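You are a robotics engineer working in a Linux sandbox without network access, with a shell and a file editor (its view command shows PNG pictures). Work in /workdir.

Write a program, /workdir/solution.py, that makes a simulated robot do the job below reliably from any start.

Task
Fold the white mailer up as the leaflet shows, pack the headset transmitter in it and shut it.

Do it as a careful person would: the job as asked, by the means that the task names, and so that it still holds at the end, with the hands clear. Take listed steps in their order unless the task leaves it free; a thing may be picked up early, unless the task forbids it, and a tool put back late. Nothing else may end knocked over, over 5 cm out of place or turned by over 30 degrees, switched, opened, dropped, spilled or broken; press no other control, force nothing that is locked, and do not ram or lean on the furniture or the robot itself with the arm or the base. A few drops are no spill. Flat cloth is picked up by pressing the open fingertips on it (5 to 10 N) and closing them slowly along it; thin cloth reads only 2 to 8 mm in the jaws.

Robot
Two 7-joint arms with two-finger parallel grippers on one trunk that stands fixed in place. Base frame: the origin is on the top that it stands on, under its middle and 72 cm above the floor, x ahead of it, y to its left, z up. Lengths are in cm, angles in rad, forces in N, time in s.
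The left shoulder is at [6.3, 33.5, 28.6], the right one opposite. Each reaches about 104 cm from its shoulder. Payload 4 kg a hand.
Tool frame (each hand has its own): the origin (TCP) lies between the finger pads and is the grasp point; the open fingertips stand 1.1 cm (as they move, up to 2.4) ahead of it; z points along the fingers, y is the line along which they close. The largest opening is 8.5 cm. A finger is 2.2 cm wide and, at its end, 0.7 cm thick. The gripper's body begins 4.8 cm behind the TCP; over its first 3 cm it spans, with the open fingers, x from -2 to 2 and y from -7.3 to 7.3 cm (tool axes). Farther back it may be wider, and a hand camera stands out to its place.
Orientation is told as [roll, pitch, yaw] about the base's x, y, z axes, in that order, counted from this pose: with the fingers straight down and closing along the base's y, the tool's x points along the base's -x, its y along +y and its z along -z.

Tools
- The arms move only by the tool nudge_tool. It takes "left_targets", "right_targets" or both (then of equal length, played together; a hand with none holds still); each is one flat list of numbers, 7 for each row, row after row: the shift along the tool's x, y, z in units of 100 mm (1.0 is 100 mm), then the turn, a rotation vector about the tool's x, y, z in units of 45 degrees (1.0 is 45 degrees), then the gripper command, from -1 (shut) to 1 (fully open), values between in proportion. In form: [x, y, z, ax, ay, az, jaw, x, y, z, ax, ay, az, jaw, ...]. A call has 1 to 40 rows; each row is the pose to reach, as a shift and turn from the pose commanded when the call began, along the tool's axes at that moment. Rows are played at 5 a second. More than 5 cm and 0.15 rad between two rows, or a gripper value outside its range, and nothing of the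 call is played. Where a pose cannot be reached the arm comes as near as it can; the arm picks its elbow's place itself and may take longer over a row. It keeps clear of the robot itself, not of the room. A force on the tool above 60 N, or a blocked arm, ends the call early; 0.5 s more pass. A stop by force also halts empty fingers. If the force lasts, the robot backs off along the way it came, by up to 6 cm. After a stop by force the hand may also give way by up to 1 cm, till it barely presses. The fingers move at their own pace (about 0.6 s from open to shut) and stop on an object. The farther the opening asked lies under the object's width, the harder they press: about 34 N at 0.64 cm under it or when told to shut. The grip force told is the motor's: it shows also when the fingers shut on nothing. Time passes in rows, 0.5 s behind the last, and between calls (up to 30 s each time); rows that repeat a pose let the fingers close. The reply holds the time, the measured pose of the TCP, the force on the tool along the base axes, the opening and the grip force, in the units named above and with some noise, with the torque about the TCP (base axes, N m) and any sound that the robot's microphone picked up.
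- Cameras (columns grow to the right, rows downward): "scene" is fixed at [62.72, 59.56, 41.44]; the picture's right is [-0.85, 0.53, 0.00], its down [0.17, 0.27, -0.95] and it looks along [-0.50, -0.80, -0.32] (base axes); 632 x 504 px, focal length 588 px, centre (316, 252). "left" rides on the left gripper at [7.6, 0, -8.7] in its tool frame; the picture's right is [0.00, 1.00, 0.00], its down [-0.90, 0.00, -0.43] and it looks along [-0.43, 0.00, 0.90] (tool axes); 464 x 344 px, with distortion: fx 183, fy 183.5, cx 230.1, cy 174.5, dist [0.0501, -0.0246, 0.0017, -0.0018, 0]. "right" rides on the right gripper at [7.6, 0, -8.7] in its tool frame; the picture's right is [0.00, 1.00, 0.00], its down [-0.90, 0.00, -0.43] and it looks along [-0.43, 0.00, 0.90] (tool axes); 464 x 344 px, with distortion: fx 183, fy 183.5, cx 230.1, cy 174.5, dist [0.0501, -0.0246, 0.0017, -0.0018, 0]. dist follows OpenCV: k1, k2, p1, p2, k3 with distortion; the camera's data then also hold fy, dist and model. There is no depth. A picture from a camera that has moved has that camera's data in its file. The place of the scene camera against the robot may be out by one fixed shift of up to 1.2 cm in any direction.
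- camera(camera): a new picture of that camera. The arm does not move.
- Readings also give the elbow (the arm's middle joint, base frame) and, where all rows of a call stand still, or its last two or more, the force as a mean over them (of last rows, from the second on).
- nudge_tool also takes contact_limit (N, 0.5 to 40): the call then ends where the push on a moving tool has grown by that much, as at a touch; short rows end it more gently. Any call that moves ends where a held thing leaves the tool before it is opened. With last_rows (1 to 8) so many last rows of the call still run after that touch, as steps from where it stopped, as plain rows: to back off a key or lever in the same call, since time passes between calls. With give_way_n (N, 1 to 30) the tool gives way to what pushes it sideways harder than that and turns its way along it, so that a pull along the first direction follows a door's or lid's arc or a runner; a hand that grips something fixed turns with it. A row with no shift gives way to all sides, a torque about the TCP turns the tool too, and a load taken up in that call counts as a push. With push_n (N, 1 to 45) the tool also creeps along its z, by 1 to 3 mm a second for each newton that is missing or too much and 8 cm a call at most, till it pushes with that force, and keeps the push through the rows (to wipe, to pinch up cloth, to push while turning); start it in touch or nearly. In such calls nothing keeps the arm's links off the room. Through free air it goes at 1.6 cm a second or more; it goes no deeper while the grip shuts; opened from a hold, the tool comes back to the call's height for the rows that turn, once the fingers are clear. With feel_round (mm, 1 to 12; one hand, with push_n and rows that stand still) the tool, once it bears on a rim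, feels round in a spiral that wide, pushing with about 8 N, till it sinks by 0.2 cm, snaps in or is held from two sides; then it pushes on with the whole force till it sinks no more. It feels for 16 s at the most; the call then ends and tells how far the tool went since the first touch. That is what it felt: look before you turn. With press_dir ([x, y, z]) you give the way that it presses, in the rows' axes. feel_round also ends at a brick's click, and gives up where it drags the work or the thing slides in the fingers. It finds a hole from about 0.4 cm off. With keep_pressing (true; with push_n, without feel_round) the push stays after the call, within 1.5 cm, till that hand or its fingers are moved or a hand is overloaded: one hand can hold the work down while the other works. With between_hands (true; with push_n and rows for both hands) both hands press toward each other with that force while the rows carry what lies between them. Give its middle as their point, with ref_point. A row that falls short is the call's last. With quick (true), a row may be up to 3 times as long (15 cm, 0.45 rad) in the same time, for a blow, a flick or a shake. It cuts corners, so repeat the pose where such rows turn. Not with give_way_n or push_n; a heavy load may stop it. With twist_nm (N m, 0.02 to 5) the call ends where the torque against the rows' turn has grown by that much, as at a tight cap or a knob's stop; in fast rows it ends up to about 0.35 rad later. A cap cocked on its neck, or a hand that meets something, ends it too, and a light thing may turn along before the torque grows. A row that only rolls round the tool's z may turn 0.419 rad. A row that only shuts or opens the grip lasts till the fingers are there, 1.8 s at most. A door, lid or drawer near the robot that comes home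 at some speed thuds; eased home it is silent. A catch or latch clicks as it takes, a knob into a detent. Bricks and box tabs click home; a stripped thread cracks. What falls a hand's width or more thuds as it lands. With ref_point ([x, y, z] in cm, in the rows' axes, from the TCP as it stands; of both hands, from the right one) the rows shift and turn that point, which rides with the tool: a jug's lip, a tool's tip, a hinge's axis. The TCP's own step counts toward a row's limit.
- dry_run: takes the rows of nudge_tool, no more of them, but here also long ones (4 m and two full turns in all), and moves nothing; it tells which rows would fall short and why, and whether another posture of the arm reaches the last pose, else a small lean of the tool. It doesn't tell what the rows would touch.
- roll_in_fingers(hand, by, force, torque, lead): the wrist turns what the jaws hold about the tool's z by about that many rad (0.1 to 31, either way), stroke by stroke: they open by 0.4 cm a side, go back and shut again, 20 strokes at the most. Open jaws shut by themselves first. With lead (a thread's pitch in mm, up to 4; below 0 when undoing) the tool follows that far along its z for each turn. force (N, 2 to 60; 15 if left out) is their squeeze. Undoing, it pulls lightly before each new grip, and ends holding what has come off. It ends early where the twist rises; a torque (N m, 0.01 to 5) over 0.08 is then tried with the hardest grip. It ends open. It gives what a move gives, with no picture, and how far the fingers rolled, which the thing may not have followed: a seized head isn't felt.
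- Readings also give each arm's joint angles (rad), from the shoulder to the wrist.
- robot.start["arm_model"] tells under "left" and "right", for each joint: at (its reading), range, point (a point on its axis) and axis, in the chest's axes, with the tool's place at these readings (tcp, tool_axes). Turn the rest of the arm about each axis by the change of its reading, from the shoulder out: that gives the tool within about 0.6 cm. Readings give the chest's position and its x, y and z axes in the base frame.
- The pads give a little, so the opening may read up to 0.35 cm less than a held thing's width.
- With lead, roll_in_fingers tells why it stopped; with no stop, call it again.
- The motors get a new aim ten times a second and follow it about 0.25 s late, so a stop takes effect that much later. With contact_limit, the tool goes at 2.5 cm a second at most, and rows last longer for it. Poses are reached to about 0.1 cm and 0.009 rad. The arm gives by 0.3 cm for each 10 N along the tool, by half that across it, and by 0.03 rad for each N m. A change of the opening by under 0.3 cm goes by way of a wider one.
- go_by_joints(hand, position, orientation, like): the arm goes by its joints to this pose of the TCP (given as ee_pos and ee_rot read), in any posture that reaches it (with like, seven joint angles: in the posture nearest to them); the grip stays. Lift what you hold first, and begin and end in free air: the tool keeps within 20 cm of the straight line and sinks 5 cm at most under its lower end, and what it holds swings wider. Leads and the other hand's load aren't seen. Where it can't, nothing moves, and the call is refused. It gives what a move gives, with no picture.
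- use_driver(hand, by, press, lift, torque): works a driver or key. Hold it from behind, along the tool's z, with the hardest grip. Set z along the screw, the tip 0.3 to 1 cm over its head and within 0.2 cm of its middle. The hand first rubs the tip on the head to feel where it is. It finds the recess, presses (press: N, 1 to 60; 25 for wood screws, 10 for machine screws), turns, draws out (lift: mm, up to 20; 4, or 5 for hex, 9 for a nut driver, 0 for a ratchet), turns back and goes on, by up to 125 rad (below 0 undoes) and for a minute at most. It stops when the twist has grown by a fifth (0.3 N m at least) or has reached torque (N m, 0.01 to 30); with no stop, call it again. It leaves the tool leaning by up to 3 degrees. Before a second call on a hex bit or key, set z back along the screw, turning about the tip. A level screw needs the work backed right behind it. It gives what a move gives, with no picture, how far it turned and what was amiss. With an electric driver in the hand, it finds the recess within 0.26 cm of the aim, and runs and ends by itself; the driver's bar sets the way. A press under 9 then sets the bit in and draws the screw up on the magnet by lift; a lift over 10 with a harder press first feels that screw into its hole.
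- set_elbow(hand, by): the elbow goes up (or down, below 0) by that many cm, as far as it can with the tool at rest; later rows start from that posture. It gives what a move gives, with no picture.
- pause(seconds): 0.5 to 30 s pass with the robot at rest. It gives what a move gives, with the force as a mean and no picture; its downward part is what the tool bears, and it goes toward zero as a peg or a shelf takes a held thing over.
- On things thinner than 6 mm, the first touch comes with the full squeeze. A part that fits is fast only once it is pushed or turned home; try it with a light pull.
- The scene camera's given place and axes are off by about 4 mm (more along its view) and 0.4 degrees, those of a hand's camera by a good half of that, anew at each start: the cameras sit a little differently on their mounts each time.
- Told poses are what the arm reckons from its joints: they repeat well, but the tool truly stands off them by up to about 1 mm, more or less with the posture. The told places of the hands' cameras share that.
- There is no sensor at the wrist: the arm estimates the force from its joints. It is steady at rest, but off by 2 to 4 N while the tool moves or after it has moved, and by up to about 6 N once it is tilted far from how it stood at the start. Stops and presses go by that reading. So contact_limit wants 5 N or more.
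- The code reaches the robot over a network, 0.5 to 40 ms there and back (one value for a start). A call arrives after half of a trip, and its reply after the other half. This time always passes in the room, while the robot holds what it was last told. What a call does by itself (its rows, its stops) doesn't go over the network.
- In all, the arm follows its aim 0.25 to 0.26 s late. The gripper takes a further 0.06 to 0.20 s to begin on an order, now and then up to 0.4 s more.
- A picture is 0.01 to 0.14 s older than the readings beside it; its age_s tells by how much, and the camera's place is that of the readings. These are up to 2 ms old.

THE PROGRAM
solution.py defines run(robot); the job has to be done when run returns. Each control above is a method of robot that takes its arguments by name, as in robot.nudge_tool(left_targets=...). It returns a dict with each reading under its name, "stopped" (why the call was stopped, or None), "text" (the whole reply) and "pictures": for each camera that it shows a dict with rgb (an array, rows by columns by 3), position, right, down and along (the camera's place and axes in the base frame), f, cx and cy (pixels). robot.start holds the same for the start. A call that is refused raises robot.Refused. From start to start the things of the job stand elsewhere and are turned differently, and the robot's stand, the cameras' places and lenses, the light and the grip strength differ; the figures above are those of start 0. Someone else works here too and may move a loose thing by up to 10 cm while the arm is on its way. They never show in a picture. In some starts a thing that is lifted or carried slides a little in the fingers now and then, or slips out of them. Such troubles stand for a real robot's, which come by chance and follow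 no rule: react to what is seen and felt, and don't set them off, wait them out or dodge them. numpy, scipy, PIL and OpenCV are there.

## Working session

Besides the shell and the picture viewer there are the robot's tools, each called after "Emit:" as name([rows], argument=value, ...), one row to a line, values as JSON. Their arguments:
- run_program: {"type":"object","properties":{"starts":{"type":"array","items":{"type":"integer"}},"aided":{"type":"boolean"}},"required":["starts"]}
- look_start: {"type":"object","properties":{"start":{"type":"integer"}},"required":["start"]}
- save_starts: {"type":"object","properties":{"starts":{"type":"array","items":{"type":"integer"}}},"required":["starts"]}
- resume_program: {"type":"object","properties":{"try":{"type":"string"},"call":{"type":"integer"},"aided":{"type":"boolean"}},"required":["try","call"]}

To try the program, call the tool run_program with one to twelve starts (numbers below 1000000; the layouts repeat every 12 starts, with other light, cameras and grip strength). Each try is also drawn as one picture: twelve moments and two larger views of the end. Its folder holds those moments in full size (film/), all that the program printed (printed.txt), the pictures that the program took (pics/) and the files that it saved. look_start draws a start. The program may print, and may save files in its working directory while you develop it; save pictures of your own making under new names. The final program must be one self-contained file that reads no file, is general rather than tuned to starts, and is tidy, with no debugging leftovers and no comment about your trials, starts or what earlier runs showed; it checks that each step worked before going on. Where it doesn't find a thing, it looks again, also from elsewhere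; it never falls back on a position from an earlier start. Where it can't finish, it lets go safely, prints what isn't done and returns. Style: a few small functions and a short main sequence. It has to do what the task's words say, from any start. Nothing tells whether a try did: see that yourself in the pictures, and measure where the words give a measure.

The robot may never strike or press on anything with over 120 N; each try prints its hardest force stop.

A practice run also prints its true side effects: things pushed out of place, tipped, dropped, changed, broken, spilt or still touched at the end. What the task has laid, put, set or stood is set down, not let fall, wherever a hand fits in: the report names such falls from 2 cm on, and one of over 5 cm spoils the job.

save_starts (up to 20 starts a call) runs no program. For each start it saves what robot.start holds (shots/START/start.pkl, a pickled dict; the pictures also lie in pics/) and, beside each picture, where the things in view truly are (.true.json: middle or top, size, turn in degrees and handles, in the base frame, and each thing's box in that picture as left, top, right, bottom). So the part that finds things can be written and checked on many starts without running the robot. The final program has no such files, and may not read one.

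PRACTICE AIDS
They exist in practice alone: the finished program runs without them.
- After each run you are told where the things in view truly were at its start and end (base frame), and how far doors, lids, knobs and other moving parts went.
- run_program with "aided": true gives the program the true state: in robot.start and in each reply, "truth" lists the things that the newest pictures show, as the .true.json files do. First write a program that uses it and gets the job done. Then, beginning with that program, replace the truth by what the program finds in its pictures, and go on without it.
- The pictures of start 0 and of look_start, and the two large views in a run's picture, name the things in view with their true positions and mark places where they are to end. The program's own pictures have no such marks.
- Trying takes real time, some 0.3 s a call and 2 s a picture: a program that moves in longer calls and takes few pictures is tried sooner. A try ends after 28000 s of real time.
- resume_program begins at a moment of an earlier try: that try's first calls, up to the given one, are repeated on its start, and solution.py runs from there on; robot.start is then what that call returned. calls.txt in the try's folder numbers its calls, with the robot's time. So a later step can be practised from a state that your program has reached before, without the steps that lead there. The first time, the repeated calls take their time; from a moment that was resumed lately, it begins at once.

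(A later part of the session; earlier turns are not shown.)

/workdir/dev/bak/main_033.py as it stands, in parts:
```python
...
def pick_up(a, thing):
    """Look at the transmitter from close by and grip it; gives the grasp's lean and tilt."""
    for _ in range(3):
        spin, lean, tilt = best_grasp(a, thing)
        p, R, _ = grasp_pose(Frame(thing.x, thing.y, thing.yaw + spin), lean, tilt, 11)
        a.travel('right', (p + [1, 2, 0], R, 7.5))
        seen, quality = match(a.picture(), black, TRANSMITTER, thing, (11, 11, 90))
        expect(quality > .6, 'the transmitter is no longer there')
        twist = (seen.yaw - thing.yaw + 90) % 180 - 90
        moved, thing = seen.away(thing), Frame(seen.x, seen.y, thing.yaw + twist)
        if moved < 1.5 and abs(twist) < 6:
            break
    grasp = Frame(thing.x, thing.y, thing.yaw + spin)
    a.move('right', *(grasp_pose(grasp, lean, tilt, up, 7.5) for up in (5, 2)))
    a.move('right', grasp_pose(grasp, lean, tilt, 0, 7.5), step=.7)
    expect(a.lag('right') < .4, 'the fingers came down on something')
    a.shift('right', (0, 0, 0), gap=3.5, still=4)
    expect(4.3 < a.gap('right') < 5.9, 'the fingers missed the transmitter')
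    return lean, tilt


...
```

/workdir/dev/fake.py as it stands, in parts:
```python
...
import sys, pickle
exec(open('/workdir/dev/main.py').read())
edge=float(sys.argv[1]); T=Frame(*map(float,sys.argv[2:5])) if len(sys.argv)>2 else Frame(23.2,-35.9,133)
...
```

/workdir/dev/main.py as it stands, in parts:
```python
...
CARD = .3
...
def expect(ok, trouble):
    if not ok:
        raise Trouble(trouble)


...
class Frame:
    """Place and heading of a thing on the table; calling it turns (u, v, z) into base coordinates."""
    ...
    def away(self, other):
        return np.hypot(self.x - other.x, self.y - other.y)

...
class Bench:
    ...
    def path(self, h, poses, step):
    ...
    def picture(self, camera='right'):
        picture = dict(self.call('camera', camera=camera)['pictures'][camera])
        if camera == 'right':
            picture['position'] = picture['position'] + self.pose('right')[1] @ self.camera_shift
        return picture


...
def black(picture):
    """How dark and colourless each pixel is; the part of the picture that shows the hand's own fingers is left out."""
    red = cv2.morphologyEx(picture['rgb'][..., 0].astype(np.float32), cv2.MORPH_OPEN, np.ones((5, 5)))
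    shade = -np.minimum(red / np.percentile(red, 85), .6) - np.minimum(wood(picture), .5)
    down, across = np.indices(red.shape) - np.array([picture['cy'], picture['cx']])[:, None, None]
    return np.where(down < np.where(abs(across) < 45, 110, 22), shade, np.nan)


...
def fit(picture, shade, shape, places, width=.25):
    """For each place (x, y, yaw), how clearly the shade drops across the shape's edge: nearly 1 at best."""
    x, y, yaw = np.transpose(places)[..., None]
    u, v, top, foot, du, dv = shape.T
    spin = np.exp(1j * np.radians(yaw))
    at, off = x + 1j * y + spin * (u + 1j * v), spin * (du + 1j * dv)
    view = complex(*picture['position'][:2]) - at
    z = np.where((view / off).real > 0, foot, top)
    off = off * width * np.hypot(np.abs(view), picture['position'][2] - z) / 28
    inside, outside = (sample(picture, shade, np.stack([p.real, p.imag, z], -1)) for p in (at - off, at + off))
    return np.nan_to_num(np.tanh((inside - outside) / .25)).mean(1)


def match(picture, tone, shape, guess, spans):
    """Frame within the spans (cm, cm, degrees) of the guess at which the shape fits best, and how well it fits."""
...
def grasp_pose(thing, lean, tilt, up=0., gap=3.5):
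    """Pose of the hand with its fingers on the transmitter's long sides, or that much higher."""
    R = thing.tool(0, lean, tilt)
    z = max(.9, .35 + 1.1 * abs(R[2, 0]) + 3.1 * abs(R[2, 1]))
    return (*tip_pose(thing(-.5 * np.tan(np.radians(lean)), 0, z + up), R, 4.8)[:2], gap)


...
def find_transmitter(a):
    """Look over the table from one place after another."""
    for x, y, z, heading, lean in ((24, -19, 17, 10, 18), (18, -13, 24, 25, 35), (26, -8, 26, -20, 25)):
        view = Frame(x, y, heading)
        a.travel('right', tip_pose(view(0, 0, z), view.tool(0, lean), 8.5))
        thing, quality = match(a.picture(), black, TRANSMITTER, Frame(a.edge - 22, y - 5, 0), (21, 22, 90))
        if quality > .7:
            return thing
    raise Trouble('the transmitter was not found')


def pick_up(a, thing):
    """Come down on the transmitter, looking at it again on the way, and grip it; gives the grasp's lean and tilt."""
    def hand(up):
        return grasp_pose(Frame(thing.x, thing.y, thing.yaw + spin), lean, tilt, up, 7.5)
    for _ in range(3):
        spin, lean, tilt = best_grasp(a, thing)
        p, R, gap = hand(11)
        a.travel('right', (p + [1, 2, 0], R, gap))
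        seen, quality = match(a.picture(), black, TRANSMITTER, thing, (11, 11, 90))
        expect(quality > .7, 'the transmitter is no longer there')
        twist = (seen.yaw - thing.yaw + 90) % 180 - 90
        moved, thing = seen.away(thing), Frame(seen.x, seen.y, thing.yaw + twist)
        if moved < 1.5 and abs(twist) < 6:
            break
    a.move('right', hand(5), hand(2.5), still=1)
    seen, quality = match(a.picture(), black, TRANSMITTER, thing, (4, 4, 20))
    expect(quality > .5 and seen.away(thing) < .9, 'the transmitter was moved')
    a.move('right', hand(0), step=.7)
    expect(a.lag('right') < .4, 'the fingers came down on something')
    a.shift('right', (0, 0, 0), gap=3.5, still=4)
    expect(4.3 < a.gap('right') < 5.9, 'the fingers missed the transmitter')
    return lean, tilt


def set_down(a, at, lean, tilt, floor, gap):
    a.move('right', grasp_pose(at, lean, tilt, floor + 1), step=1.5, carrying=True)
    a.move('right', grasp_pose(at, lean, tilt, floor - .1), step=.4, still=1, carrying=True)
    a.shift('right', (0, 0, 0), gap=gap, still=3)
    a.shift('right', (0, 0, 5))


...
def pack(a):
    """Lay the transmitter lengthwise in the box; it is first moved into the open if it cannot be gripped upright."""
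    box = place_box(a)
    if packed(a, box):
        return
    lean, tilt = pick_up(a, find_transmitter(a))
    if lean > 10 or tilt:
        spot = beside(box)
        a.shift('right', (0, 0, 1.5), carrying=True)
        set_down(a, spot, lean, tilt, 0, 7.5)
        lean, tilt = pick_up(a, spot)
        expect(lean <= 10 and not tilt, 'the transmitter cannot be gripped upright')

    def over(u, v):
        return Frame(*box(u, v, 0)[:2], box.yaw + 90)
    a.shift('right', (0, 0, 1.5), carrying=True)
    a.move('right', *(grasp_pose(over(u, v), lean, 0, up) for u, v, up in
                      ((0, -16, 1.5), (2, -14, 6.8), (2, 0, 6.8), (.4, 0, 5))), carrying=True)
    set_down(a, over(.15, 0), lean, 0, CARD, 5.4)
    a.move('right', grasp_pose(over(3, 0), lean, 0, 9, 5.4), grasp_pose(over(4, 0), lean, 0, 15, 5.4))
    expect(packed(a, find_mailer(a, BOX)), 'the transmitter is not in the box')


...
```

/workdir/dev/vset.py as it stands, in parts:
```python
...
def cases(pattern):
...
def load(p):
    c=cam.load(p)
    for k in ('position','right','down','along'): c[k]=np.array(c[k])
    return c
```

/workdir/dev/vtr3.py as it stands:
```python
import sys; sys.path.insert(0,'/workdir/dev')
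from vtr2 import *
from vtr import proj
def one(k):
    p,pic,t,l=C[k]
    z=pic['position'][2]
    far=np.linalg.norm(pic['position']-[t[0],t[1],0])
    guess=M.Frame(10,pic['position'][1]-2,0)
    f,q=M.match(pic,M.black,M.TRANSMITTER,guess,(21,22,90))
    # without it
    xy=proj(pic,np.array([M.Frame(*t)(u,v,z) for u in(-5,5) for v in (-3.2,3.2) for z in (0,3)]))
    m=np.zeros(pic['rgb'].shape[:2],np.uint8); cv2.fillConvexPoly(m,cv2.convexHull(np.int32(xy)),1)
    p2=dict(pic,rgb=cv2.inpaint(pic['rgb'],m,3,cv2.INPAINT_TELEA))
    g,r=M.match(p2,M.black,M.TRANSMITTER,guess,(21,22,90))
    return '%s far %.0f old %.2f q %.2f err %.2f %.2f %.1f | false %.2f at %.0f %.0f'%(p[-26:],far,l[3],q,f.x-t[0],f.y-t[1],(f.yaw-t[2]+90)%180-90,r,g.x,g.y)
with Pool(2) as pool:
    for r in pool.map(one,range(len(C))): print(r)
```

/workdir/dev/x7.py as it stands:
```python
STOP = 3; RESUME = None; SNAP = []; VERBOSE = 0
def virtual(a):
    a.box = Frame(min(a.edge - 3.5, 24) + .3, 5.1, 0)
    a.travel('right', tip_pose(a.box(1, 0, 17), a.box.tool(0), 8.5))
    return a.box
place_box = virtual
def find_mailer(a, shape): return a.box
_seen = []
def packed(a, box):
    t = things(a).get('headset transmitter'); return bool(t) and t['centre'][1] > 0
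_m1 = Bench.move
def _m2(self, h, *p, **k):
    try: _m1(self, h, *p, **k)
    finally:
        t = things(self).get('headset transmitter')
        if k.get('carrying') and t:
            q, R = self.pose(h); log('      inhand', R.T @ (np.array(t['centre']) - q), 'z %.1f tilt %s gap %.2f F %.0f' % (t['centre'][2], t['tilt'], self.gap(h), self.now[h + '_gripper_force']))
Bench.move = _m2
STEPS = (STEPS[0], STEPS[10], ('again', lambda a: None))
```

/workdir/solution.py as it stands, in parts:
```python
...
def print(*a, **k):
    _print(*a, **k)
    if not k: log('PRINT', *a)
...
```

```bash
cd /workdir
for s in 50 54; do echo "--- $s"; grep "see TRANS" runs/036_start$s/log.txt | cut -c1-120 | head -9; done; echo; for s in 44 47 48 49 51 52 53 54 55 56 57; do echo -n "$s: "; grep "see TRANS" runs/036_start$s/log.txt | awk '{printf "%s ", $7}'; grep inhand runs/036_start$s/log.txt | sed 's/ *inhand//; s/ gap.*//' | awk 'NR==1||NR==2||NR==4||NR==5||NR==6' | tr -s ' ' | tr '\n' ';'; echo; done; grep -h "see TRANS" runs/036*/log.txt | grep -o "E \[.*\]" | tr -d 'E[]' | awk '{print $2}' | sort -n | head -3; ls runs/036_start50/pics runs/036_start54/pics | grep right.png | tr '\n' ' '
```

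```text
--- 50
[8] see TRANSMITTER 17.75 -33.70 -88.3 q=0.97 err 0.15 0.10 0.7 E [ 14. -28.] | 
[10] see TRANSMITTER 17.60 -33.35 -87.8 q=0.94 err 0.00 0.45 1.2 E [ 18. -23.] | 
[12] see TRANSMITTER 17.25 -33.34 -88.6 q=0.47 err -0.35 0.46 0.4 E [ 25. -16.] | 
[22] see TRANSMITTER 17.71 -33.65 -88.2 q=0.97 err 0.11 0.15 0.8 E [ 14. -28.] | 
[24] see TRANSMITTER 17.57 -33.36 -88.8 q=0.93 err -0.03 0.44 0.2 E [ 18. -23.] | 
[26] see TRANSMITTER 17.67 -33.25 -89.6 q=0.48 err 0.07 0.55 -0.6 E [ 25. -16.] | 
[36] see TRANSMITTER 17.76 -33.69 -88.2 q=0.97 err 0.16 0.11 0.8 E [ 14. -28.] | 
[38] see TRANSMITTER 17.61 -33.34 -88.2 q=0.94 err 0.01 0.46 0.8 E [ 18. -24.] | 
[40] see TRANSMITTER 17.69 -33.29 -89.3 q=0.47 err 0.09 0.51 -0.3 E [ 26. -17.] | 
--- 54
[8] see TRANSMITTER 18.04 -24.96 35.4 q=0.96 err 0.24 0.14 -0.6 E [ 14. -28.] | 
[10] see TRANSMITTER 18.05 -24.86 35.4 q=0.89 err 0.25 0.24 -0.6 E [ 16. -24.] | 
[12] see TRANSMITTER 21.62 -30.00 35.4 q=0.59 err 0.22 0.10 -0.6 E [ 24. -19.] | 
[22] see TRANSMITTER 21.59 -30.01 35.6 q=0.96 err 0.19 0.09 -0.4 E [ 14. -28.] | 
[24] see TRANSMITTER 21.59 -29.91 35.6 q=0.92 err 0.19 0.19 -0.4 E [ 15. -28.] | 
[26] see TRANSMITTER 20.81 -30.50 36.1 q=0.78 err -0.59 -0.40 0.1 E [ 24. -24.] | 
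[36] see TRANSMITTER 21.63 -30.01 35.6 q=0.96 err 0.23 0.09 -0.4 E [ 14. -29.] | 
[38] see TRANSMITTER 21.58 -29.91 35.7 q=0.92 err 0.18 0.19 -0.3 E [ 16. -29.] | 
[40] see TRANSMITTER 20.89 -30.40 35.7 q=0.82 err -0.51 -0.30 -0.3 E [ 25. -25.] | 

44: q=0.94 q=0.92 q=0.67 q=0.95 q=0.88  [-0.46 -0.07 2.31] z 2.6 tilt 0; [-0.5 -0.04 2.32] z 2.1 tilt 0; [-0.15 -0.04 1.61] z 2.9 tilt 2; [-0.12 -0.04 1.63] z 6.3 tilt 2; [-0.09 -0.13 1.69] z 2.5 tilt 2;
47: q=0.96 q=0.95 q=0.75 q=0.78 q=0.80  [0.06 0. 1.78] z 2.8 tilt 0; [-0. 0.06 1.81] z 2.2 tilt 0; [-0.03 0.09 1.56] z 3.0 tilt 0; [-0.05 0.04 1.56] z 6.5 tilt 0; [-0.12 -0.01 1.53] z 2.8 tilt 0;
48: q=0.99 q=0.93 q=0.88 q=0.71 q=0.77  [-0.51 0.03 1.96] z 2.7 tilt 0; [-0.47 0.02 1.97] z 2.1 tilt 0; [-0.22 0.13 1.48] z 3.0 tilt 0; [-0.29 0.12 1.51] z 6.5 tilt 0; [-0.29 0.11 1.51] z 2.7 tilt 0;
49: q=0.99 q=0.99 q=0.93 q=0.82 q=0.64  [-0.46 -0.03 2. ] z 2.7 tilt 0; [-0.46 -0.01 1.98] z 2.2 tilt 0; [-0.23 -0.01 1.62] z 2.9 tilt 0; [-0.26 -0.04 2.29] z 5.7 tilt 2; [-0.22 0.07 2.2 ] z 2.1 tilt 2;
51: q=0.96 q=0.86 q=0.70 q=0.73 q=0.86  [ 0.37 -0.17 2.21] z 2.6 tilt 0; [ 0.44 -0.18 2.18] z 2.0 tilt 0; [ 0.24 -0.03 1.53] z 3.0 tilt 0; [ 0.29 -0.01 1.5 ] z 6.6 tilt 1; [0.3 0.02 1.59] z 2.8 tilt 1;
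52: q=0.99 q=0.98 q=0.97 q=0.81 q=0.67  [-0.3 0.01 1.95] z 2.7 tilt 0; [-0.33 0.09 1.93] z 2.2 tilt 0; [-0.33 -0.04 1.51] z 3.0 tilt 0; [-0.34 0.1 1.58] z 6.4 tilt 0; [-0.35 0.06 1.6 ] z 2.7 tilt 0;
53: q=0.95 q=0.92 q=0.64 q=0.80 q=0.78  [0.03 0.02 1.82] z 2.7 tilt 0; [0.04 0.06 1.87] z 2.2 tilt 0; [-0.04 0.04 1.53] z 3.0 tilt 0; [-0.09 0. 1.5 ] z 6.5 tilt 0; [-0.09 0.01 1.58] z 2.7 tilt 0;
54: q=0.96 q=0.89 q=0.59 q=0.96 q=0.92 q=0.78 q=0.96 q=0.92 q=0.82 q=0.87 q=0.51  [-0.21 -0.04 1.86] z 2.7 tilt 0; [-0.15 0.04 1.92] z 2.1 tilt 0; [0.02 0.05 1.56] z 3.0 tilt 3; [ 0.02 -0.03 1.62] z 6.4 tilt 2; [-0. 0.03 1.63] z 2.6 tilt 2;
55: q=0.88 q=0.90 q=0.56 q=0.79 q=0.90  [-0.15 0.02 2.02] z 2.8 tilt 0; [-0.14 -0.03 2.02] z 2.3 tilt 0; [-0.11 0.03 1.56] z 3.0 tilt 0; [-0.1 0.05 1.55] z 6.5 tilt 0; [-0.16 0.01 1.54] z 2.8 tilt 0;
56: q=0.96 q=0.95 q=0.65 q=0.96 q=0.86  [-0.25 -0.01 2.2 ] z 2.5 tilt 0; [-0.22 0.1 2.19] z 2.0 tilt 1; [0.09 0.07 1.62] z 2.9 tilt 2; [0.04 0.06 1.68] z 6.4 tilt 2; [0.03 0.06 1.61] z 2.7 tilt 2;
57: q=0.96 q=0.97 q=0.74 q=0.81 q=0.74  [0.33 0.01 1.7 ] z 2.6 tilt 0; [ 0.37 -0.03 1.71] z 2.1 tilt 0; [ 0.09 -0.14 1.53] z 3.0 tilt 0; [ 0.19 -0. 1.52] z 6.5 tilt 0; [0.16 0.04 1.49] z 2.8 tilt 0;
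-32.
-31.
-30.
000_right.png 001_right.png 010_right.png 013_right.png 015_right.png 027_right.png 030_right.png 032_right.png 044_right.png 047_right.png 049_right.png 061_right.png 063_right.png 066_right.png 078_right.png 080_right.png 083_right.png 000_right.png 001_right.png 010_right.png 013_right.png 015_right.png 027_right.png 029_right.png 032_right.png 044_right.png 046_right.png 049_right.png 060_right.png 062_right.png 
```

```bash
cd /workdir
cat > dev/vlast.py <<'EOF'
import sys; sys.path.insert(0,'/workdir/dev')
import numpy as np, vset, main as M
rng=np.random.default_rng(0)
C=[(p,vset.load(p),t) for p,n,t,l in vset.cases('036*') if n=='TRANSMITTER']
for name,sel in (('last',lambda z:z<17.8),('close/view',lambda z:z>=17.8)):
    Q=[];E=[]
    for p,pic,t in C:
        if not sel(pic['position'][2]): continue
        f,q=M.match(pic,M.black,M.TRANSMITTER,M.Frame(t[0]+.2,t[1]-.2,t[2]),(4,4,20)); Q.append(q);E.append(f.away(M.Frame(*t)))
    print(name,len(Q),'q',np.sort(Q)[:8].round(2),'err',np.sort(E)[-5:].round(2))
bad=n=0;W=[]
for p,pic,t in C:
    if pic['position'][2]>=17.8: continue
    for d in (2.2,3,5,7,9):
        w=rng.uniform(0,6.28); g=M.Frame(t[0]+d*np.cos(w),t[1]+d*np.sin(w),t[2]+rng.uniform(-15,15))
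        f,q=M.match(pic,M.black,M.TRANSMITTER,g,(4,4,20)); n+=1
        if f.away(g)<1.4: W.append((d,round(q,2)))
print('displaced',n,'near old place:',W)
EOF
python3 dev/vlast.py
python3 - <<'EOF'
s=open('dev/main.py').read()
def rep(a,b):
    global s
    assert s.count(a)==1,(a,s.count(a)); s=s.replace(a,b)
rep("off = off * width * np.hypot(np.abs(view), picture['position'][2] - z) / 28","off = off * width * np.hypot(np.abs(view), picture['position'][2] - z).clip(25) / 28")
rep("abs(across) < 45","abs(across) < 50")
rep("expect(quality > .5 and seen.away(thing) < .9,","expect(quality > .3 and seen.away(thing) < 1.4,")
open('dev/main.py','w').write(s)
EOF
python3 dev/vlast.py; python3 dev/vtr3.py | awk '{print $1,$7,$14}' > /tmp/o; sort -k2 -n /tmp/o | head -2; sort -k3 -n /tmp/o | tail -2
```

```text
last 41 q [0.46 0.47 0.47 0.48 0.48 0.54 0.56 0.58] err [0.59 0.59 0.6  0.7  0.75]
close/view 35 q [0.69 0.73 0.77 0.78 0.8  0.81 0.81 0.82] err [0.56 0.61 0.64 0.66 0.7 ]
displaced 205 near old place: [(9, np.float32(0.21))]
last 41 q [0.57 0.59 0.59 0.6  0.61 0.63 0.71 0.73] err [0.57 0.57 0.59 0.61 0.74]
close/view 35 q [0.7  0.73 0.78 0.79 0.8  0.81 0.82 0.82] err [0.56 0.61 0.64 0.66 0.7 ]
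displaced 205 near old place: [(9, np.float32(0.22))]
start31/pics/258_right.png 0.84 0.27
start31/pics/254_right.png 0.91 0.51
start31/pics/254_right.png 0.91 0.51
start31/pics/256_right.png 0.93 0.56
```

```bash
cd /workdir && python3 - <<'EOF'
s=open('dev/main.py').read()
def rep(a,b):
    global s
    assert s.count(a)==1,(a,s.count(a)); s=s.replace(a,b)
rep("expect(quality > .3 and seen.away(thing) < 1.4,","expect(quality > .35 and seen.away(thing) < 1.4,")
rep("expect(quality > .7, 'the transmitter is no longer there')","expect(quality > .6, 'the transmitter is no longer there')")
rep("if quality > .7:","if quality > .68:")
rep("z = max(.9, .35 + 1.1 * abs(R[2, 0]) + 3.1 * abs(R[2, 1]))","z = .45 + 1.1 * abs(R[2, 0]) + 3.1 * abs(R[2, 1])")
rep("set_down(a, over(.15, 0), lean, 0, CARD, 5.4)","set_down(a, over(.15, 0), lean, 0, CARD + .3, 5.4)")
open('dev/main.py','w').write(s)
EOF
for s in 42 41; do echo "-- $s"; sed -n '/=== mark 6/,/=== mark 7/p' runs/034_start$s/log.txt | cut -c1-130 | tail -12; done; echo; for d in runs/033*; do echo -n "${d: -2}: "; sed -n '/=== mark 6/,/=== mark 7/p' $d/log.txt | grep -o "RWT=[0-9]*" | tail -5 | tr '\n' ' '; echo -n " | "; sed -n '/=== mark 5/,/=== mark 6/p' $d/log.txt | grep -o "LWT=[0-9]*" | tail -4 | tr '\n' ' ';  echo -n " | end "; grep -o "[LR]WT=[0-9]*" $d/log.txt | tail -2 | tr '\n' ' '; echo; done
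```

```text
-- 42
=== mark 6 fold the left side call 130 t 267.6 shift [ 0.15 -0.11 -0.1 ] 19:03:42
[132] see SIDE 29.64 10.84 -1.1 q=0.87  E [ 12. -10.] | 
[137] pause | 
[142] pause | 
   ! stop stopped in row 2 (left hand): the held thing left the tool; the commanded pose is now the measured one
   ! heard: click, click
[165] seat_tabs:524 l lag[ 0.11 -0.34  0.53] F14 g0.00 q4=2.28 | 
   done | 
=== mark 7 fold the left wing call 171 t 345.9 shift [ 0.15 -0.11 -0.1 ] 19:07:01
-- 41
=== mark 6 fold the left side call 128 t 264.1 shift [-0.05 -0.02  0.2 ] 19:04:05
[130] see SIDE 29.99 10.93 0.8 q=0.88  E [ 13. -10.] | 
[135] pause | 
[140] pause | 
   ! stop stopped in row 3 (left hand): the held thing left the tool; the commanded pose is now the measured one
   ! heard: click, click
[161] seat_tabs:515 l lag[0.04 0.05 1.19] F32 g0.96 q4=2.27 | 
[162] seat_tabs:519 l lag[0.04 0.1  1.19] F1 g2.64 q4=2.27 | 
[164] seat_tabs:524 l lag[ 0.06 -0.08  0.97] F26 g0.00 q4=2.27 | 
   done | 
=== mark 7 fold the left wing call 170 t 344.4 shift [-0.05 -0.02  0.2 ] 19:07:35

24: RWT=71 RWT=77 RWT=80 RWT=94 RWT=93  | LWT=70 LWT=73 LWT=82 LWT=92  | end LWT=90 RWT=92 
25: RWT=72 RWT=78 RWT=82 RWT=94 RWT=93  | LWT=78 LWT=81 LWT=93 LWT=92  | end LWT=90 RWT=92 
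26: RWT=71 RWT=79 RWT=82 RWT=95 RWT=93  | LWT=80 LWT=82 LWT=93 LWT=92  | end LWT=90 LWT=89 
27: RWT=72 RWT=78 RWT=82 RWT=94 RWT=93  | LWT=78 LWT=80 LWT=94 LWT=92  | end LWT=91 LWT=90 
28: RWT=69 RWT=70 RWT=81 RWT=94 RWT=93  | LWT=70 LWT=71 LWT=82 LWT=93  | end LWT=90 RWT=92 
29: RWT=70 RWT=77 RWT=81 RWT=94 RWT=93  | LWT=76 LWT=80 LWT=94 LWT=92  | end LWT=90 RWT=92 
30: RWT=71 RWT=76 RWT=82 RWT=94 RWT=93  | LWT=80 LWT=81 LWT=90 LWT=89  | end LWT=88 LWT=87 
31: RWT=71 RWT=77 RWT=80 RWT=94 RWT=93  | LWT=71 LWT=81 LWT=92 LWT=91  | end LWT=88 LWT=89 
32: RWT=71 RWT=77 RWT=81 RWT=95 RWT=94  | LWT=70 LWT=77 LWT=80 LWT=93  | end LWT=90 RWT=93 
33: RWT=72 RWT=77 RWT=82 RWT=95 RWT=94  | LWT=70 LWT=79 LWT=83 LWT=93  | end LWT=90 RWT=93 
34: RWT=70 RWT=78 RWT=81 RWT=94 RWT=93  | LWT=80 LWT=81 LWT=94 LWT=92  | end LWT=90 RWT=92 
35: RWT=70 RWT=77 RWT=81 RWT=95 RWT=94  | LWT=71 LWT=81 LWT=94 LWT=93  | end LWT=92 LWT=91 
```

```bash
cd /workdir && wc -l dev/main.py && sed -n 1,420p dev/main.py
```

```text
826 dev/main.py
"""Fold the white mailer as its leaflet shows, pack the headset transmitter in it and shut it.

The flat blank is slid to the table's edge, where a finger can get under its flaps. One hand holds the
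card while the other folds; each crease is bent far past square, since it springs back.
Places on the mailer are (u, v, z): u toward its front wall, v along it, z up from the table, in cm.
Angles are in degrees. A pose is (position of the TCP, tool axes, opening).
"""
import itertools
import re

import cv2
import numpy as np
from scipy.spatial.transform import Rotation as Rot

DOWN = np.diag([-1., 1., -1.])
HAND = {1: 'left', -1: 'right'}
SHOULDER = {'left': np.array([6.3, 33.5, 28.6]), 'right': np.array([6.3, -33.5, 28.6])}
WRIST = 31.
# Balls (x, y, z, radius) that cover the finger links, the cameras and the wrist, in the tool's frame.
BALLS = np.array([[0, 5.5, -6.5, 2], [0, -5.5, -6.5, 2], [7.6, 0, -8.7, 3], [-3.5, 0, -10, 2.5],
                  [-4, 0, -19, 4.6], [0, 0, -WRIST, 6]])

CARD = .3
RIM = 5.38
LID_HINGE = np.array([-5.25, 5.2])


class Trouble(Exception):
    """A step did not go as it should."""


def expect(ok, trouble):
    if not ok:
        raise Trouble(trouble)


# ---------------------------------------------------------------- geometry

def turn(axis, degrees):
    return Rot.from_euler(axis, degrees, degrees=True).as_matrix()


def polar(degrees):
    return np.array([np.cos(np.radians(degrees)), np.sin(np.radians(degrees))])


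class Frame:
    """Place and heading of a thing on the table; calling it turns (u, v, z) into base coordinates."""

    def __init__(self, x, y, yaw):
        self.x, self.y, self.yaw = x, y, yaw

    def __call__(self, *p):
        return np.array([self.x, self.y, 0.]) + turn('z', self.yaw) @ np.array(p, float)

    def away(self, other):
        return np.hypot(self.x - other.x, self.y - other.y)

    def tool(self, camera, forward=0., left=0.):
        """Axes of a hand with its camera toward that bearing and its wrist leaning toward +u and +v."""
        return turn('z', self.yaw) @ turn('y', forward) @ turn('x', -left) @ turn('z', camera + 180) @ DOWN


def finger_reach(gap):
    """How far the fingertips stand ahead of the TCP at this opening."""
    return np.sqrt(5.75 ** 2 - (gap / 2 - .57) ** 2) - 3.32


def tip_pose(p, R, gap=0., x=0., y=0.):
    """Pose that puts the point (x, y) of the fingertips' plane at p."""
    return p - R @ np.array([x, y, finger_reach(gap)]), R, gap


def resting(p, R, gap=0.):
    """Pose that puts the lowest edge or corner of the fingertips at p."""
    x, y = -np.sign(R[2, :2].round(3))
    return tip_pose(p, R, gap, 1.1 * x, (.7 + gap / 2) * y)


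def behind(angle, r):
    """Point of a flap's outer face, r from its crease, as (outward, up)."""
    return r * polar(angle) + CARD / 2 * polar(angle - 90) + [0, CARD / 2]


def on_tuck(lid, tuck, r):
    """Point of the tuck flap, r from its crease, as (u, z)."""
    return LID_HINGE + 10 * polar(90 - lid) + r * polar(90 - lid - tuck)


def posture(h, p, R):
    """Joint angles near those with which the arm reaches this pose with its elbow up."""
    x, y, _ = p - WRIST * R[:, 2] - SHOULDER[h]
    azimuth, inward = np.arctan2(y, x), .4 * (p[1] < -12)
    twist = (np.arctan2(R[1, 0], R[0, 0]) - azimuth + np.pi) % (2 * np.pi) - np.pi
    return [azimuth + inward, .4, inward, 2., 0., .9, twist]


# ---------------------------------------------------------------- the robot

class Bench:
    """The robot, with what it has found out about the table and the mailer."""

    def __init__(self, robot):
        self.robot, self.now, self.clicks = robot, dict(robot.start), 0
        self.aim = {h: (*self.pose(h), min(self.gap(h), 8.5)) for h in SHOULDER}
        self.camera_shift = np.zeros(3)
        self.box = self.edge = self.wall = None
        self.raised = set()

    def call(self, name, **args):
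        reply = getattr(self.robot, name)(**args)
        self.now.update(reply)
        self.clicks += 'click' in reply['text']
        return reply

    def pose(self, h):
        return np.array(self.now[h + '_ee_pos']), Rot.from_euler('xyz', self.now[h + '_ee_rot']).as_matrix() @ DOWN

    def gap(self, h):
        return self.now[h + '_finger_gap']

    def lag(self, h):
        """How far the hand is held back from its aim; the arm gives 1 cm for about 25 N."""
        return np.linalg.norm(self.pose(h)[0] - self.aim[h][0])

    def take_stock(self, *hands):
        """Count further moves from where these hands truly are."""
        for h in hands:
            self.aim[h] = (*self.pose(h), self.aim[h][2])

    def path(self, h, poses, step):
        (p, R, _), path = self.aim[h], []
        for q, Q, gap in poses:
            spin = Rot.from_matrix(R.T @ Q).as_rotvec()
            n = max(1, int(np.ceil(max(np.linalg.norm(q - p) / step, np.linalg.norm(spin) / .14) - 1e-6)))
            path += [(p + (q - p) * k, R @ Rot.from_rotvec(spin * k).as_matrix(), gap) for k in np.arange(1, n + 1) / n]
            p, R = q, Q
        return path

    def move(self, h, *poses, step=3., still=0, carrying=False):
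        """Go through the poses, step cm a row, and stay for some rows."""
        path = self.path(h, poses + poses[-1:] * still, step)
        while path:
            part, path, (p, R, _) = path[:40], path[40:], self.aim[h]
            rows = [[*R.T @ (q - p) / 10, *Rot.from_matrix(R.T @ Q).as_rotvec() * 4 / np.pi, gap / 4.25 - 1] for q, Q, gap in part]
            reply = self.call('nudge_tool', **{h + '_targets': np.ravel(rows).tolist()})
            why, self.aim[h] = reply['stopped'] or '', part[-1]
            if why or 'out of reach' in reply['text']:
                short, held = self.lag(h), {g: self.aim[g] for g in SHOULDER if g != h and self.lag(g) > .2}
                self.take_stock(*SHOULDER if why else [h])
                if 'left the tool' in why and not carrying:
                    for other, pose in held.items():
                        self.move(other, pose)
                    path = self.path(h, part[int(re.search(r'row (\d+)', why).group(1)) - 1:] + path, step)
                else:
                    expect(not why and short < 1, why or f'the {h} hand cannot reach')

    def shift(self, h, by, gap=None, **how):
        p, R, now = self.aim[h]
        self.move(h, (p + by, R, now if gap is None else gap), **how)

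    def travel(self, h, pose):
        """Go to a pose through free air; by the joints if the hand has to turn far or the elbow leans toward the wall."""
        p, R, _ = pose
        like, spin = posture(h, p, R), Rot.from_matrix(R.T @ self.aim[h][1]).magnitude()
        leaning = p[1] < -12 and self.now[h + '_joint angles'][2] < 0
        if leaning or max(spin, abs(like[6] - posture(h, *self.aim[h][:2])[6])) > 1.9:
            reply = self.call('go_by_joints', hand=h, position=p.tolist(), like=like,
                              orientation=Rot.from_matrix(R @ DOWN).as_euler('xyz').tolist())
            self.take_stock(h)
            expect(not reply['stopped'], reply['stopped'])
        self.move(h, pose, still=1)
        self.take_stock(h)

    def picture(self, camera='right'):
        picture = dict(self.call('camera', camera=camera)['pictures'][camera])
        if camera == 'right':
            picture['position'] = picture['position'] + self.pose('right')[1] @ self.camera_shift
        return picture


def press(a, h, spot, R, gap, depth):
    """Hold the card down with the fingertips."""
    a.move(h, resting(spot + [0, 0, 8], R, gap), resting(spot + [0, 0, 1], R, gap))
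    a.move(h, resting(spot - [0, 0, depth], R, gap), step=.5)
    expect(.3 < a.lag(h) < depth + .5, 'the fingers did not come to bear on the card')


def pinch(a, h, *way, thick):
    """Go along the way with open fingers and shut them at its end, on card of about this thickness."""
    a.move(h, *way, still=1)
    a.move(h, (way[-1][0] + way[-1][1][:, 2] * (finger_reach(way[-1][2]) - finger_reach(0)), way[-1][1], 0.), still=4)
    expect(abs(a.gap(h) - thick) < .18, 'the fingers did not close on the card')


def let_go(a, h, by=6.):
    """Open the fingers a little and draw them back."""
    p, R, _ = a.aim[h]
    gap = min(max(a.gap(h) + 1., 3.5), 8.5)
    a.move(h, (p, R, gap), still=2)
    a.move(h, (p - by * R[:, 2], R, gap))


def park_left(a):
    a.travel('left', tip_pose(np.array([43., 33., 18.]), Frame(0, 0, 0).tool(0, 20), a.aim['left'][2]))


# ---------------------------------------------------------------- seeing

def outline(z, *lines, foot=None, flips=((1, 1), (1, -1))):
    """Points (u, v, z, foot) along an edge, each with the direction that leads off the thing, to the lines' right."""
    rows = []
    for line, flip in itertools.product(lines, flips):
        for p, q in zip(np.array(line[:-1]), np.array(line[1:])):
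            n, way = int(np.linalg.norm(q - p) / .8) + 1, (q - p) / np.linalg.norm(q - p)
            rows += [(*(p + (q - p) * k) * flip, z, z if foot is None else foot, way[1] * flip[0], -way[0] * flip[1])
                     for k in (np.arange(n) + .5) / n]
    return np.array(rows)


FOUR = ((1, 1), (1, -1), (-1, 1), (-1, -1))
FLAPS = outline(CARD, [(5.3, 8.6), (5.3, 13.4)], [(4.9, 14.2), (4.65, 18.85), (3.8, 18.85)], [(1.7, 18.85), (0, 18.85)],
                [(3.8, 7.9), (3.8, 7.45), (1.65, 7.45), (1.65, 7.9), (3.8, 7.9)], flips=FOUR)
WINGS = outline(CARD, [(-11.5, 9.1), (-12.8, 10.1), (-15, 11.35), (-17.3, 11.35)])
BLANK = np.r_[FLAPS, WINGS, outline(CARD, [(10.2, 1.2), (10.2, 8)]),
              outline(CARD, [(10.05, 8), (10.05, 10.3), (8.55, 12.8), (5.5, 12.8)], flips=FOUR)]
FRONT = outline(5.15, [(5.32, 1.2), (5.32, 8.2)], foot=.1)
BOX = np.r_[FRONT, outline(5.25, [(5.3, 8.42), (-2.5, 8.42)], foot=.1),
            outline(5.15, [(5.1, 1.2), (5.1, 7.2)], [(5.4, 7.2), (5.4, 1.2)])]
TRANSMITTER = outline(2.1, [(4.15, 0), (4.15, 1.9)], [(3.75, 2.3), (0, 2.3)], foot=.3, flips=FOUR)
TABLE_FRONT = outline(0, [(0, 0), (0, 30)], flips=FOUR[:1])
TABLE_CORNER = np.r_[TABLE_FRONT, outline(0, [(-14, 0), (0, 0)], flips=FOUR[:1])]


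def half(shape, side):
    return shape[side * shape[:, 1] > 0]


def wood(picture, cast=1.):
    """How orange each pixel is, in a light whose red is that many times its blue."""
    red, _, blue = np.moveaxis(cv2.GaussianBlur(picture['rgb'].astype(np.float32), (0, 0), .7), -1, 0)
    return np.clip(2.5 * (red - cast * blue) / np.percentile(red, 85), 0, None)


def white(picture):
    red, _, blue = np.moveaxis(picture['rgb'].astype(np.float32), -1, 0)
    level = np.percentile(blue, 92)
    return blue / level - np.minimum(wood(picture, np.median((red / (blue + 1))[blue >= level])), .5) / 2


def black(picture):
    """How dark and colourless each pixel is; the part of the picture that shows the hand's own fingers is left out."""
    red = cv2.morphologyEx(picture['rgb'][..., 0].astype(np.float32), cv2.MORPH_OPEN, np.ones((5, 5)))
    shade = -np.minimum(red / np.percentile(red, 85), .6) - np.minimum(wood(picture), .5)
    down, across = np.indices(red.shape) - np.array([picture['cy'], picture['cx']])[:, None, None]
    return np.where(down < np.where(abs(across) < 50, 110, 22), shade, np.nan)


def sample(picture, shade, points):
    """Values of a map of the picture at these places of the room; NaN where they are out of view."""
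    axes = np.array([picture[name] for name in ('right', 'down', 'along')])
    x, y, depth = np.moveaxis((points - picture['position']) @ axes.T, -1, 0)
    x, y = x / np.maximum(depth, 1), y / np.maximum(depth, 1)
    k1, k2, p1, p2, k3 = picture['dist']
    r = np.minimum(x * x + y * y, 3)
    bulge = 1 + r * (k1 + r * (k2 + r * k3))
    column = picture['cx'] + picture['f'] * (x * bulge + 2 * p1 * x * y + p2 * (r + 2 * x * x))
    row = picture['cy'] + picture['fy'] * (y * bulge + 2 * p2 * x * y + p1 * (r + 2 * y * y))
    return cv2.remap(np.float32(shade), np.float32(column), np.float32(row), cv2.INTER_LINEAR, borderValue=np.nan)


def fit(picture, shade, shape, places, width=.25):
    """For each place (x, y, yaw), how clearly the shade drops across the shape's edge: nearly 1 at best."""
    x, y, yaw = np.transpose(places)[..., None]
    u, v, top, foot, du, dv = shape.T
    spin = np.exp(1j * np.radians(yaw))
    at, off = x + 1j * y + spin * (u + 1j * v), spin * (du + 1j * dv)
    view = complex(*picture['position'][:2]) - at
    z = np.where((view / off).real > 0, foot, top)
    off = off * width * np.hypot(np.abs(view), picture['position'][2] - z).clip(25) / 28
    inside, outside = (sample(picture, shade, np.stack([p.real, p.imag, z], -1)) for p in (at - off, at + off))
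    return np.nan_to_num(np.tanh((inside - outside) / .25)).mean(1)


def match(picture, tone, shape, guess, spans):
    """Frame within the spans (cm, cm, degrees) of the guess at which the shape fits best, and how well it fits."""
    shade, best = tone(picture), np.array([[guess.x, guess.y, guess.yaw]])
    unit = np.array([1, 1, 60 / np.abs(shape[:, :2]).max()])
    spans = spans / unit
    for step, width, keep in ((1, .8, 80), (.4, .4, 20), (.15, .2, 2), (.04, .13, 1)):
        around = list(itertools.product(*(np.arange(-n, n + 1) for n in np.round(spans / step))))
        places = (best[:, None] + step * unit * around).reshape(-1, 3)
        scores = [fit(picture, shade, shape, part, width) for part in np.array_split(places, len(places) // 2000 + 1)]
        best, spans = places[np.argsort(-np.concatenate(scores))[:keep]], np.minimum(spans, step)
    return Frame(*best[0]), fit(picture, shade, shape, best)[0]


def shows(picture, tone, shape, at):
    return fit(picture, tone(picture), shape, [(at.x, at.y, at.yaw)], .35)[0]


def find_mailer(a, shape, camera=0):
    """Look down on the mailer, again from higher up if it is not found and from above it if it has moved."""
    height = 17
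    for _ in range(4):
        a.travel('right', tip_pose(a.box(polar(camera)[0], 0, height), a.box.tool(camera), 8.5))
        box, quality = match(a.picture(), white, shape, a.box, (13, 16, 45))
        if quality < .52:
            height += 5
            continue
        moved, a.box, height = box.away(a.box), box, 17
        if moved < 4:
            return box
    raise Trouble('the mailer was not found')


def survey(a):
    """Find the table's front edge, and its right end, behind which a wall may stand."""
    base = Frame(0, 0, 0)
    corner, quality = match(a.picture(), wood, TABLE_CORNER, Frame(30, -45, 0), (12, 12, 3))
    park_left(a)
    if quality < .6:
        a.travel('right', tip_pose(np.array([33., -21., 22.]), base.tool(0), 8.5))
        corner, quality = match(a.picture(), wood, TABLE_CORNER, Frame(30, -45, 0), (15, 20, 3))
    expect(quality > .5, "the table's corner was not found")
    a.edge, a.wall, a.box = corner.x, corner.y, Frame(corner.x - 12, 0, 0)


def true_up_camera(a):
    """Look at the blank from two opposite sides: its size tells the camera's height, the difference its sideways error."""
    shots = [(find_mailer(a, BLANK, camera), a.picture()) for camera in (0, 180)]

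    def views(rise):
        return [match(dict(shot, position=shot['position'] + [0, 0, rise]), white, FLAPS, box, (.5, .5, 1)) for box, shot in shots]
    rise = max(np.linspace(-.8, .8, 17), key=lambda rise: sum(quality for _, quality in views(rise)))
    first, second = (box(0, 0, 0) for box, _ in views(rise))
    expect(np.linalg.norm(first - second) < 1.6, 'the blank was moved')
    a.camera_shift = a.camera_shift + a.pose('right')[1].T @ ((first - second) / 2 + [0, 0, rise])


# ---------------------------------------------------------------- folding the walls

def slide_to_edge(a, shape, camera, slack=1.25, yaw=0.):
    """Slide the card till its flaps overhang the table.

    It lags behind the pressed fingertips, the more the longer the stroke; it turns only while it slides, and a flat lid trails.
    """
    flat, lid_up = shape is BLANK, shape is not BLANK and camera == 0
    for _ in range(12):
        box = find_mailer(a, shape, camera)
        miss, spin = np.array([a.edge - 2.5 - box.x, 10.5 - box.y, 0]), yaw - box.yaw
        if abs(miss[0]) + abs(spin) / 3 < slack and abs(miss[1]) < 2 * slack:
            return box
        way = miss / max(1, np.linalg.norm(miss) / 7.5)
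        if np.linalg.norm(way) < abs(spin) / 4:
            way[1] = np.copysign(min(abs(spin) / 4, 6), way[1])
        gain = min(1.1 + .2 * flat + .1 * np.linalg.norm(way), 1.75)
        spin = np.clip(spin - way[1] * .6 * flat, -22, 22) * gain * 1.2
        start = box(1, 0, -.05) if lid_up else np.maximum(box(0, 0, -.05) - way / 2, (15.5, -8.5, -1))
        end = box(0, 0, 0) + gain * way + turn('z', spin) @ (start - box(0, 0, 0))

        def hand(k, up=0.):
            R = Frame(0, 0, box.yaw + spin * (k - .25 * flat)).tool(camera, 10 * lid_up)
            return resting(start + (end - start) * k + [0, 0, up], R, 8.5)
        a.move('right', hand(0, 8), hand(0, 2))
        a.move('right', hand(0), step=1., still=1)
        a.move('right', *map(hand, np.linspace(.1, 1, 10)))
        a.move('right', hand(1, 2), hand(1, 8))
        a.box = Frame(box.x + way[0], box.y + way[1], box.yaw + spin / 3)
    raise Trouble('the card would not slide to the edge')


def lay_out(a):
    slide_to_edge(a, BLANK, 0, .75, -1.)
    true_up_camera(a)


def crease_back(a):
    """Hold the back wall down and swing the base up, which leaves the back wall raised enough to get behind it."""
    box = slide_to_edge(a, FLAPS, 180)
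    press(a, 'right', box(-9.2, 0, CARD), box.tool(180, -38), 8.5, .9)

    def finger(u, z):
        return tip_pose(box(u, 5, z), box.tool(0, 40), x=-1.1)

    def lift(angle):
        return finger(*10.5 * polar(angle) + behind(angle * 1.28, 3.9) - [5.25, 0])
    a.move('left', finger(14, 10), finger(12, 2), finger(11, -2), finger(9, -2))
    a.move('left', *map(lift, (-4, *range(0, 106, 7))), step=1.2)
    a.call('pause', seconds=4)
    a.move('left', *map(lift, (90, 75, 60, 45, 32)), finger(14, 10), step=2.)
    park_left(a)
    a.move('right', resting(box(-9, 0, 3), box.tool(180, -38), 8.5), resting(box(-8, -1, 9), box.tool(180, -20), 8.5))
    press(a, 'right', box(-2.5, -2, CARD), box.tool(180, -5), 8.5, .6)
    a.shift('right', (0, 0, 5))
    box = find_mailer(a, FLAPS, 180)
    expect(shows(a.picture(), white, WINGS, box) < .5, 'the back wall still lies flat')


def overfold(a, h, poses):
    """Push a wall down till its ears bear on the side flaps, and keep it there while the crease sets."""
    a.move(h, *poses, step=1.)
    expect(a.lag(h) > .45, 'the wall was not felt')
    a.call('pause', seconds=8)


def raise_front(a):
    box = slide_to_edge(a, FLAPS, 180)
    press(a, 'right', box(-2.5, -2, CARD), box.tool(180, -5), 8.5, .9)

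    def finger(u, z, lean=40):
        return tip_pose(box(u, 5.5, z), box.tool(0, lean), x=-1.1)

    def push(angle):
        return finger(*behind(angle, 3.9) + [5.25, 0], 40 - max(angle, 0) / 14)
    a.move('left', finger(14, 10), finger(13, 3), finger(11, -2), push(-32))
    overfold(a, 'left', map(push, (-15, *range(0, 131, 13), *range(135, 166, 5))))
    a.move('left', *map(push, (135, 110, 85, 60)), finger(12, 9), step=1.5)
    park_left(a)
    a.shift('right', (0, 0, 5))
```

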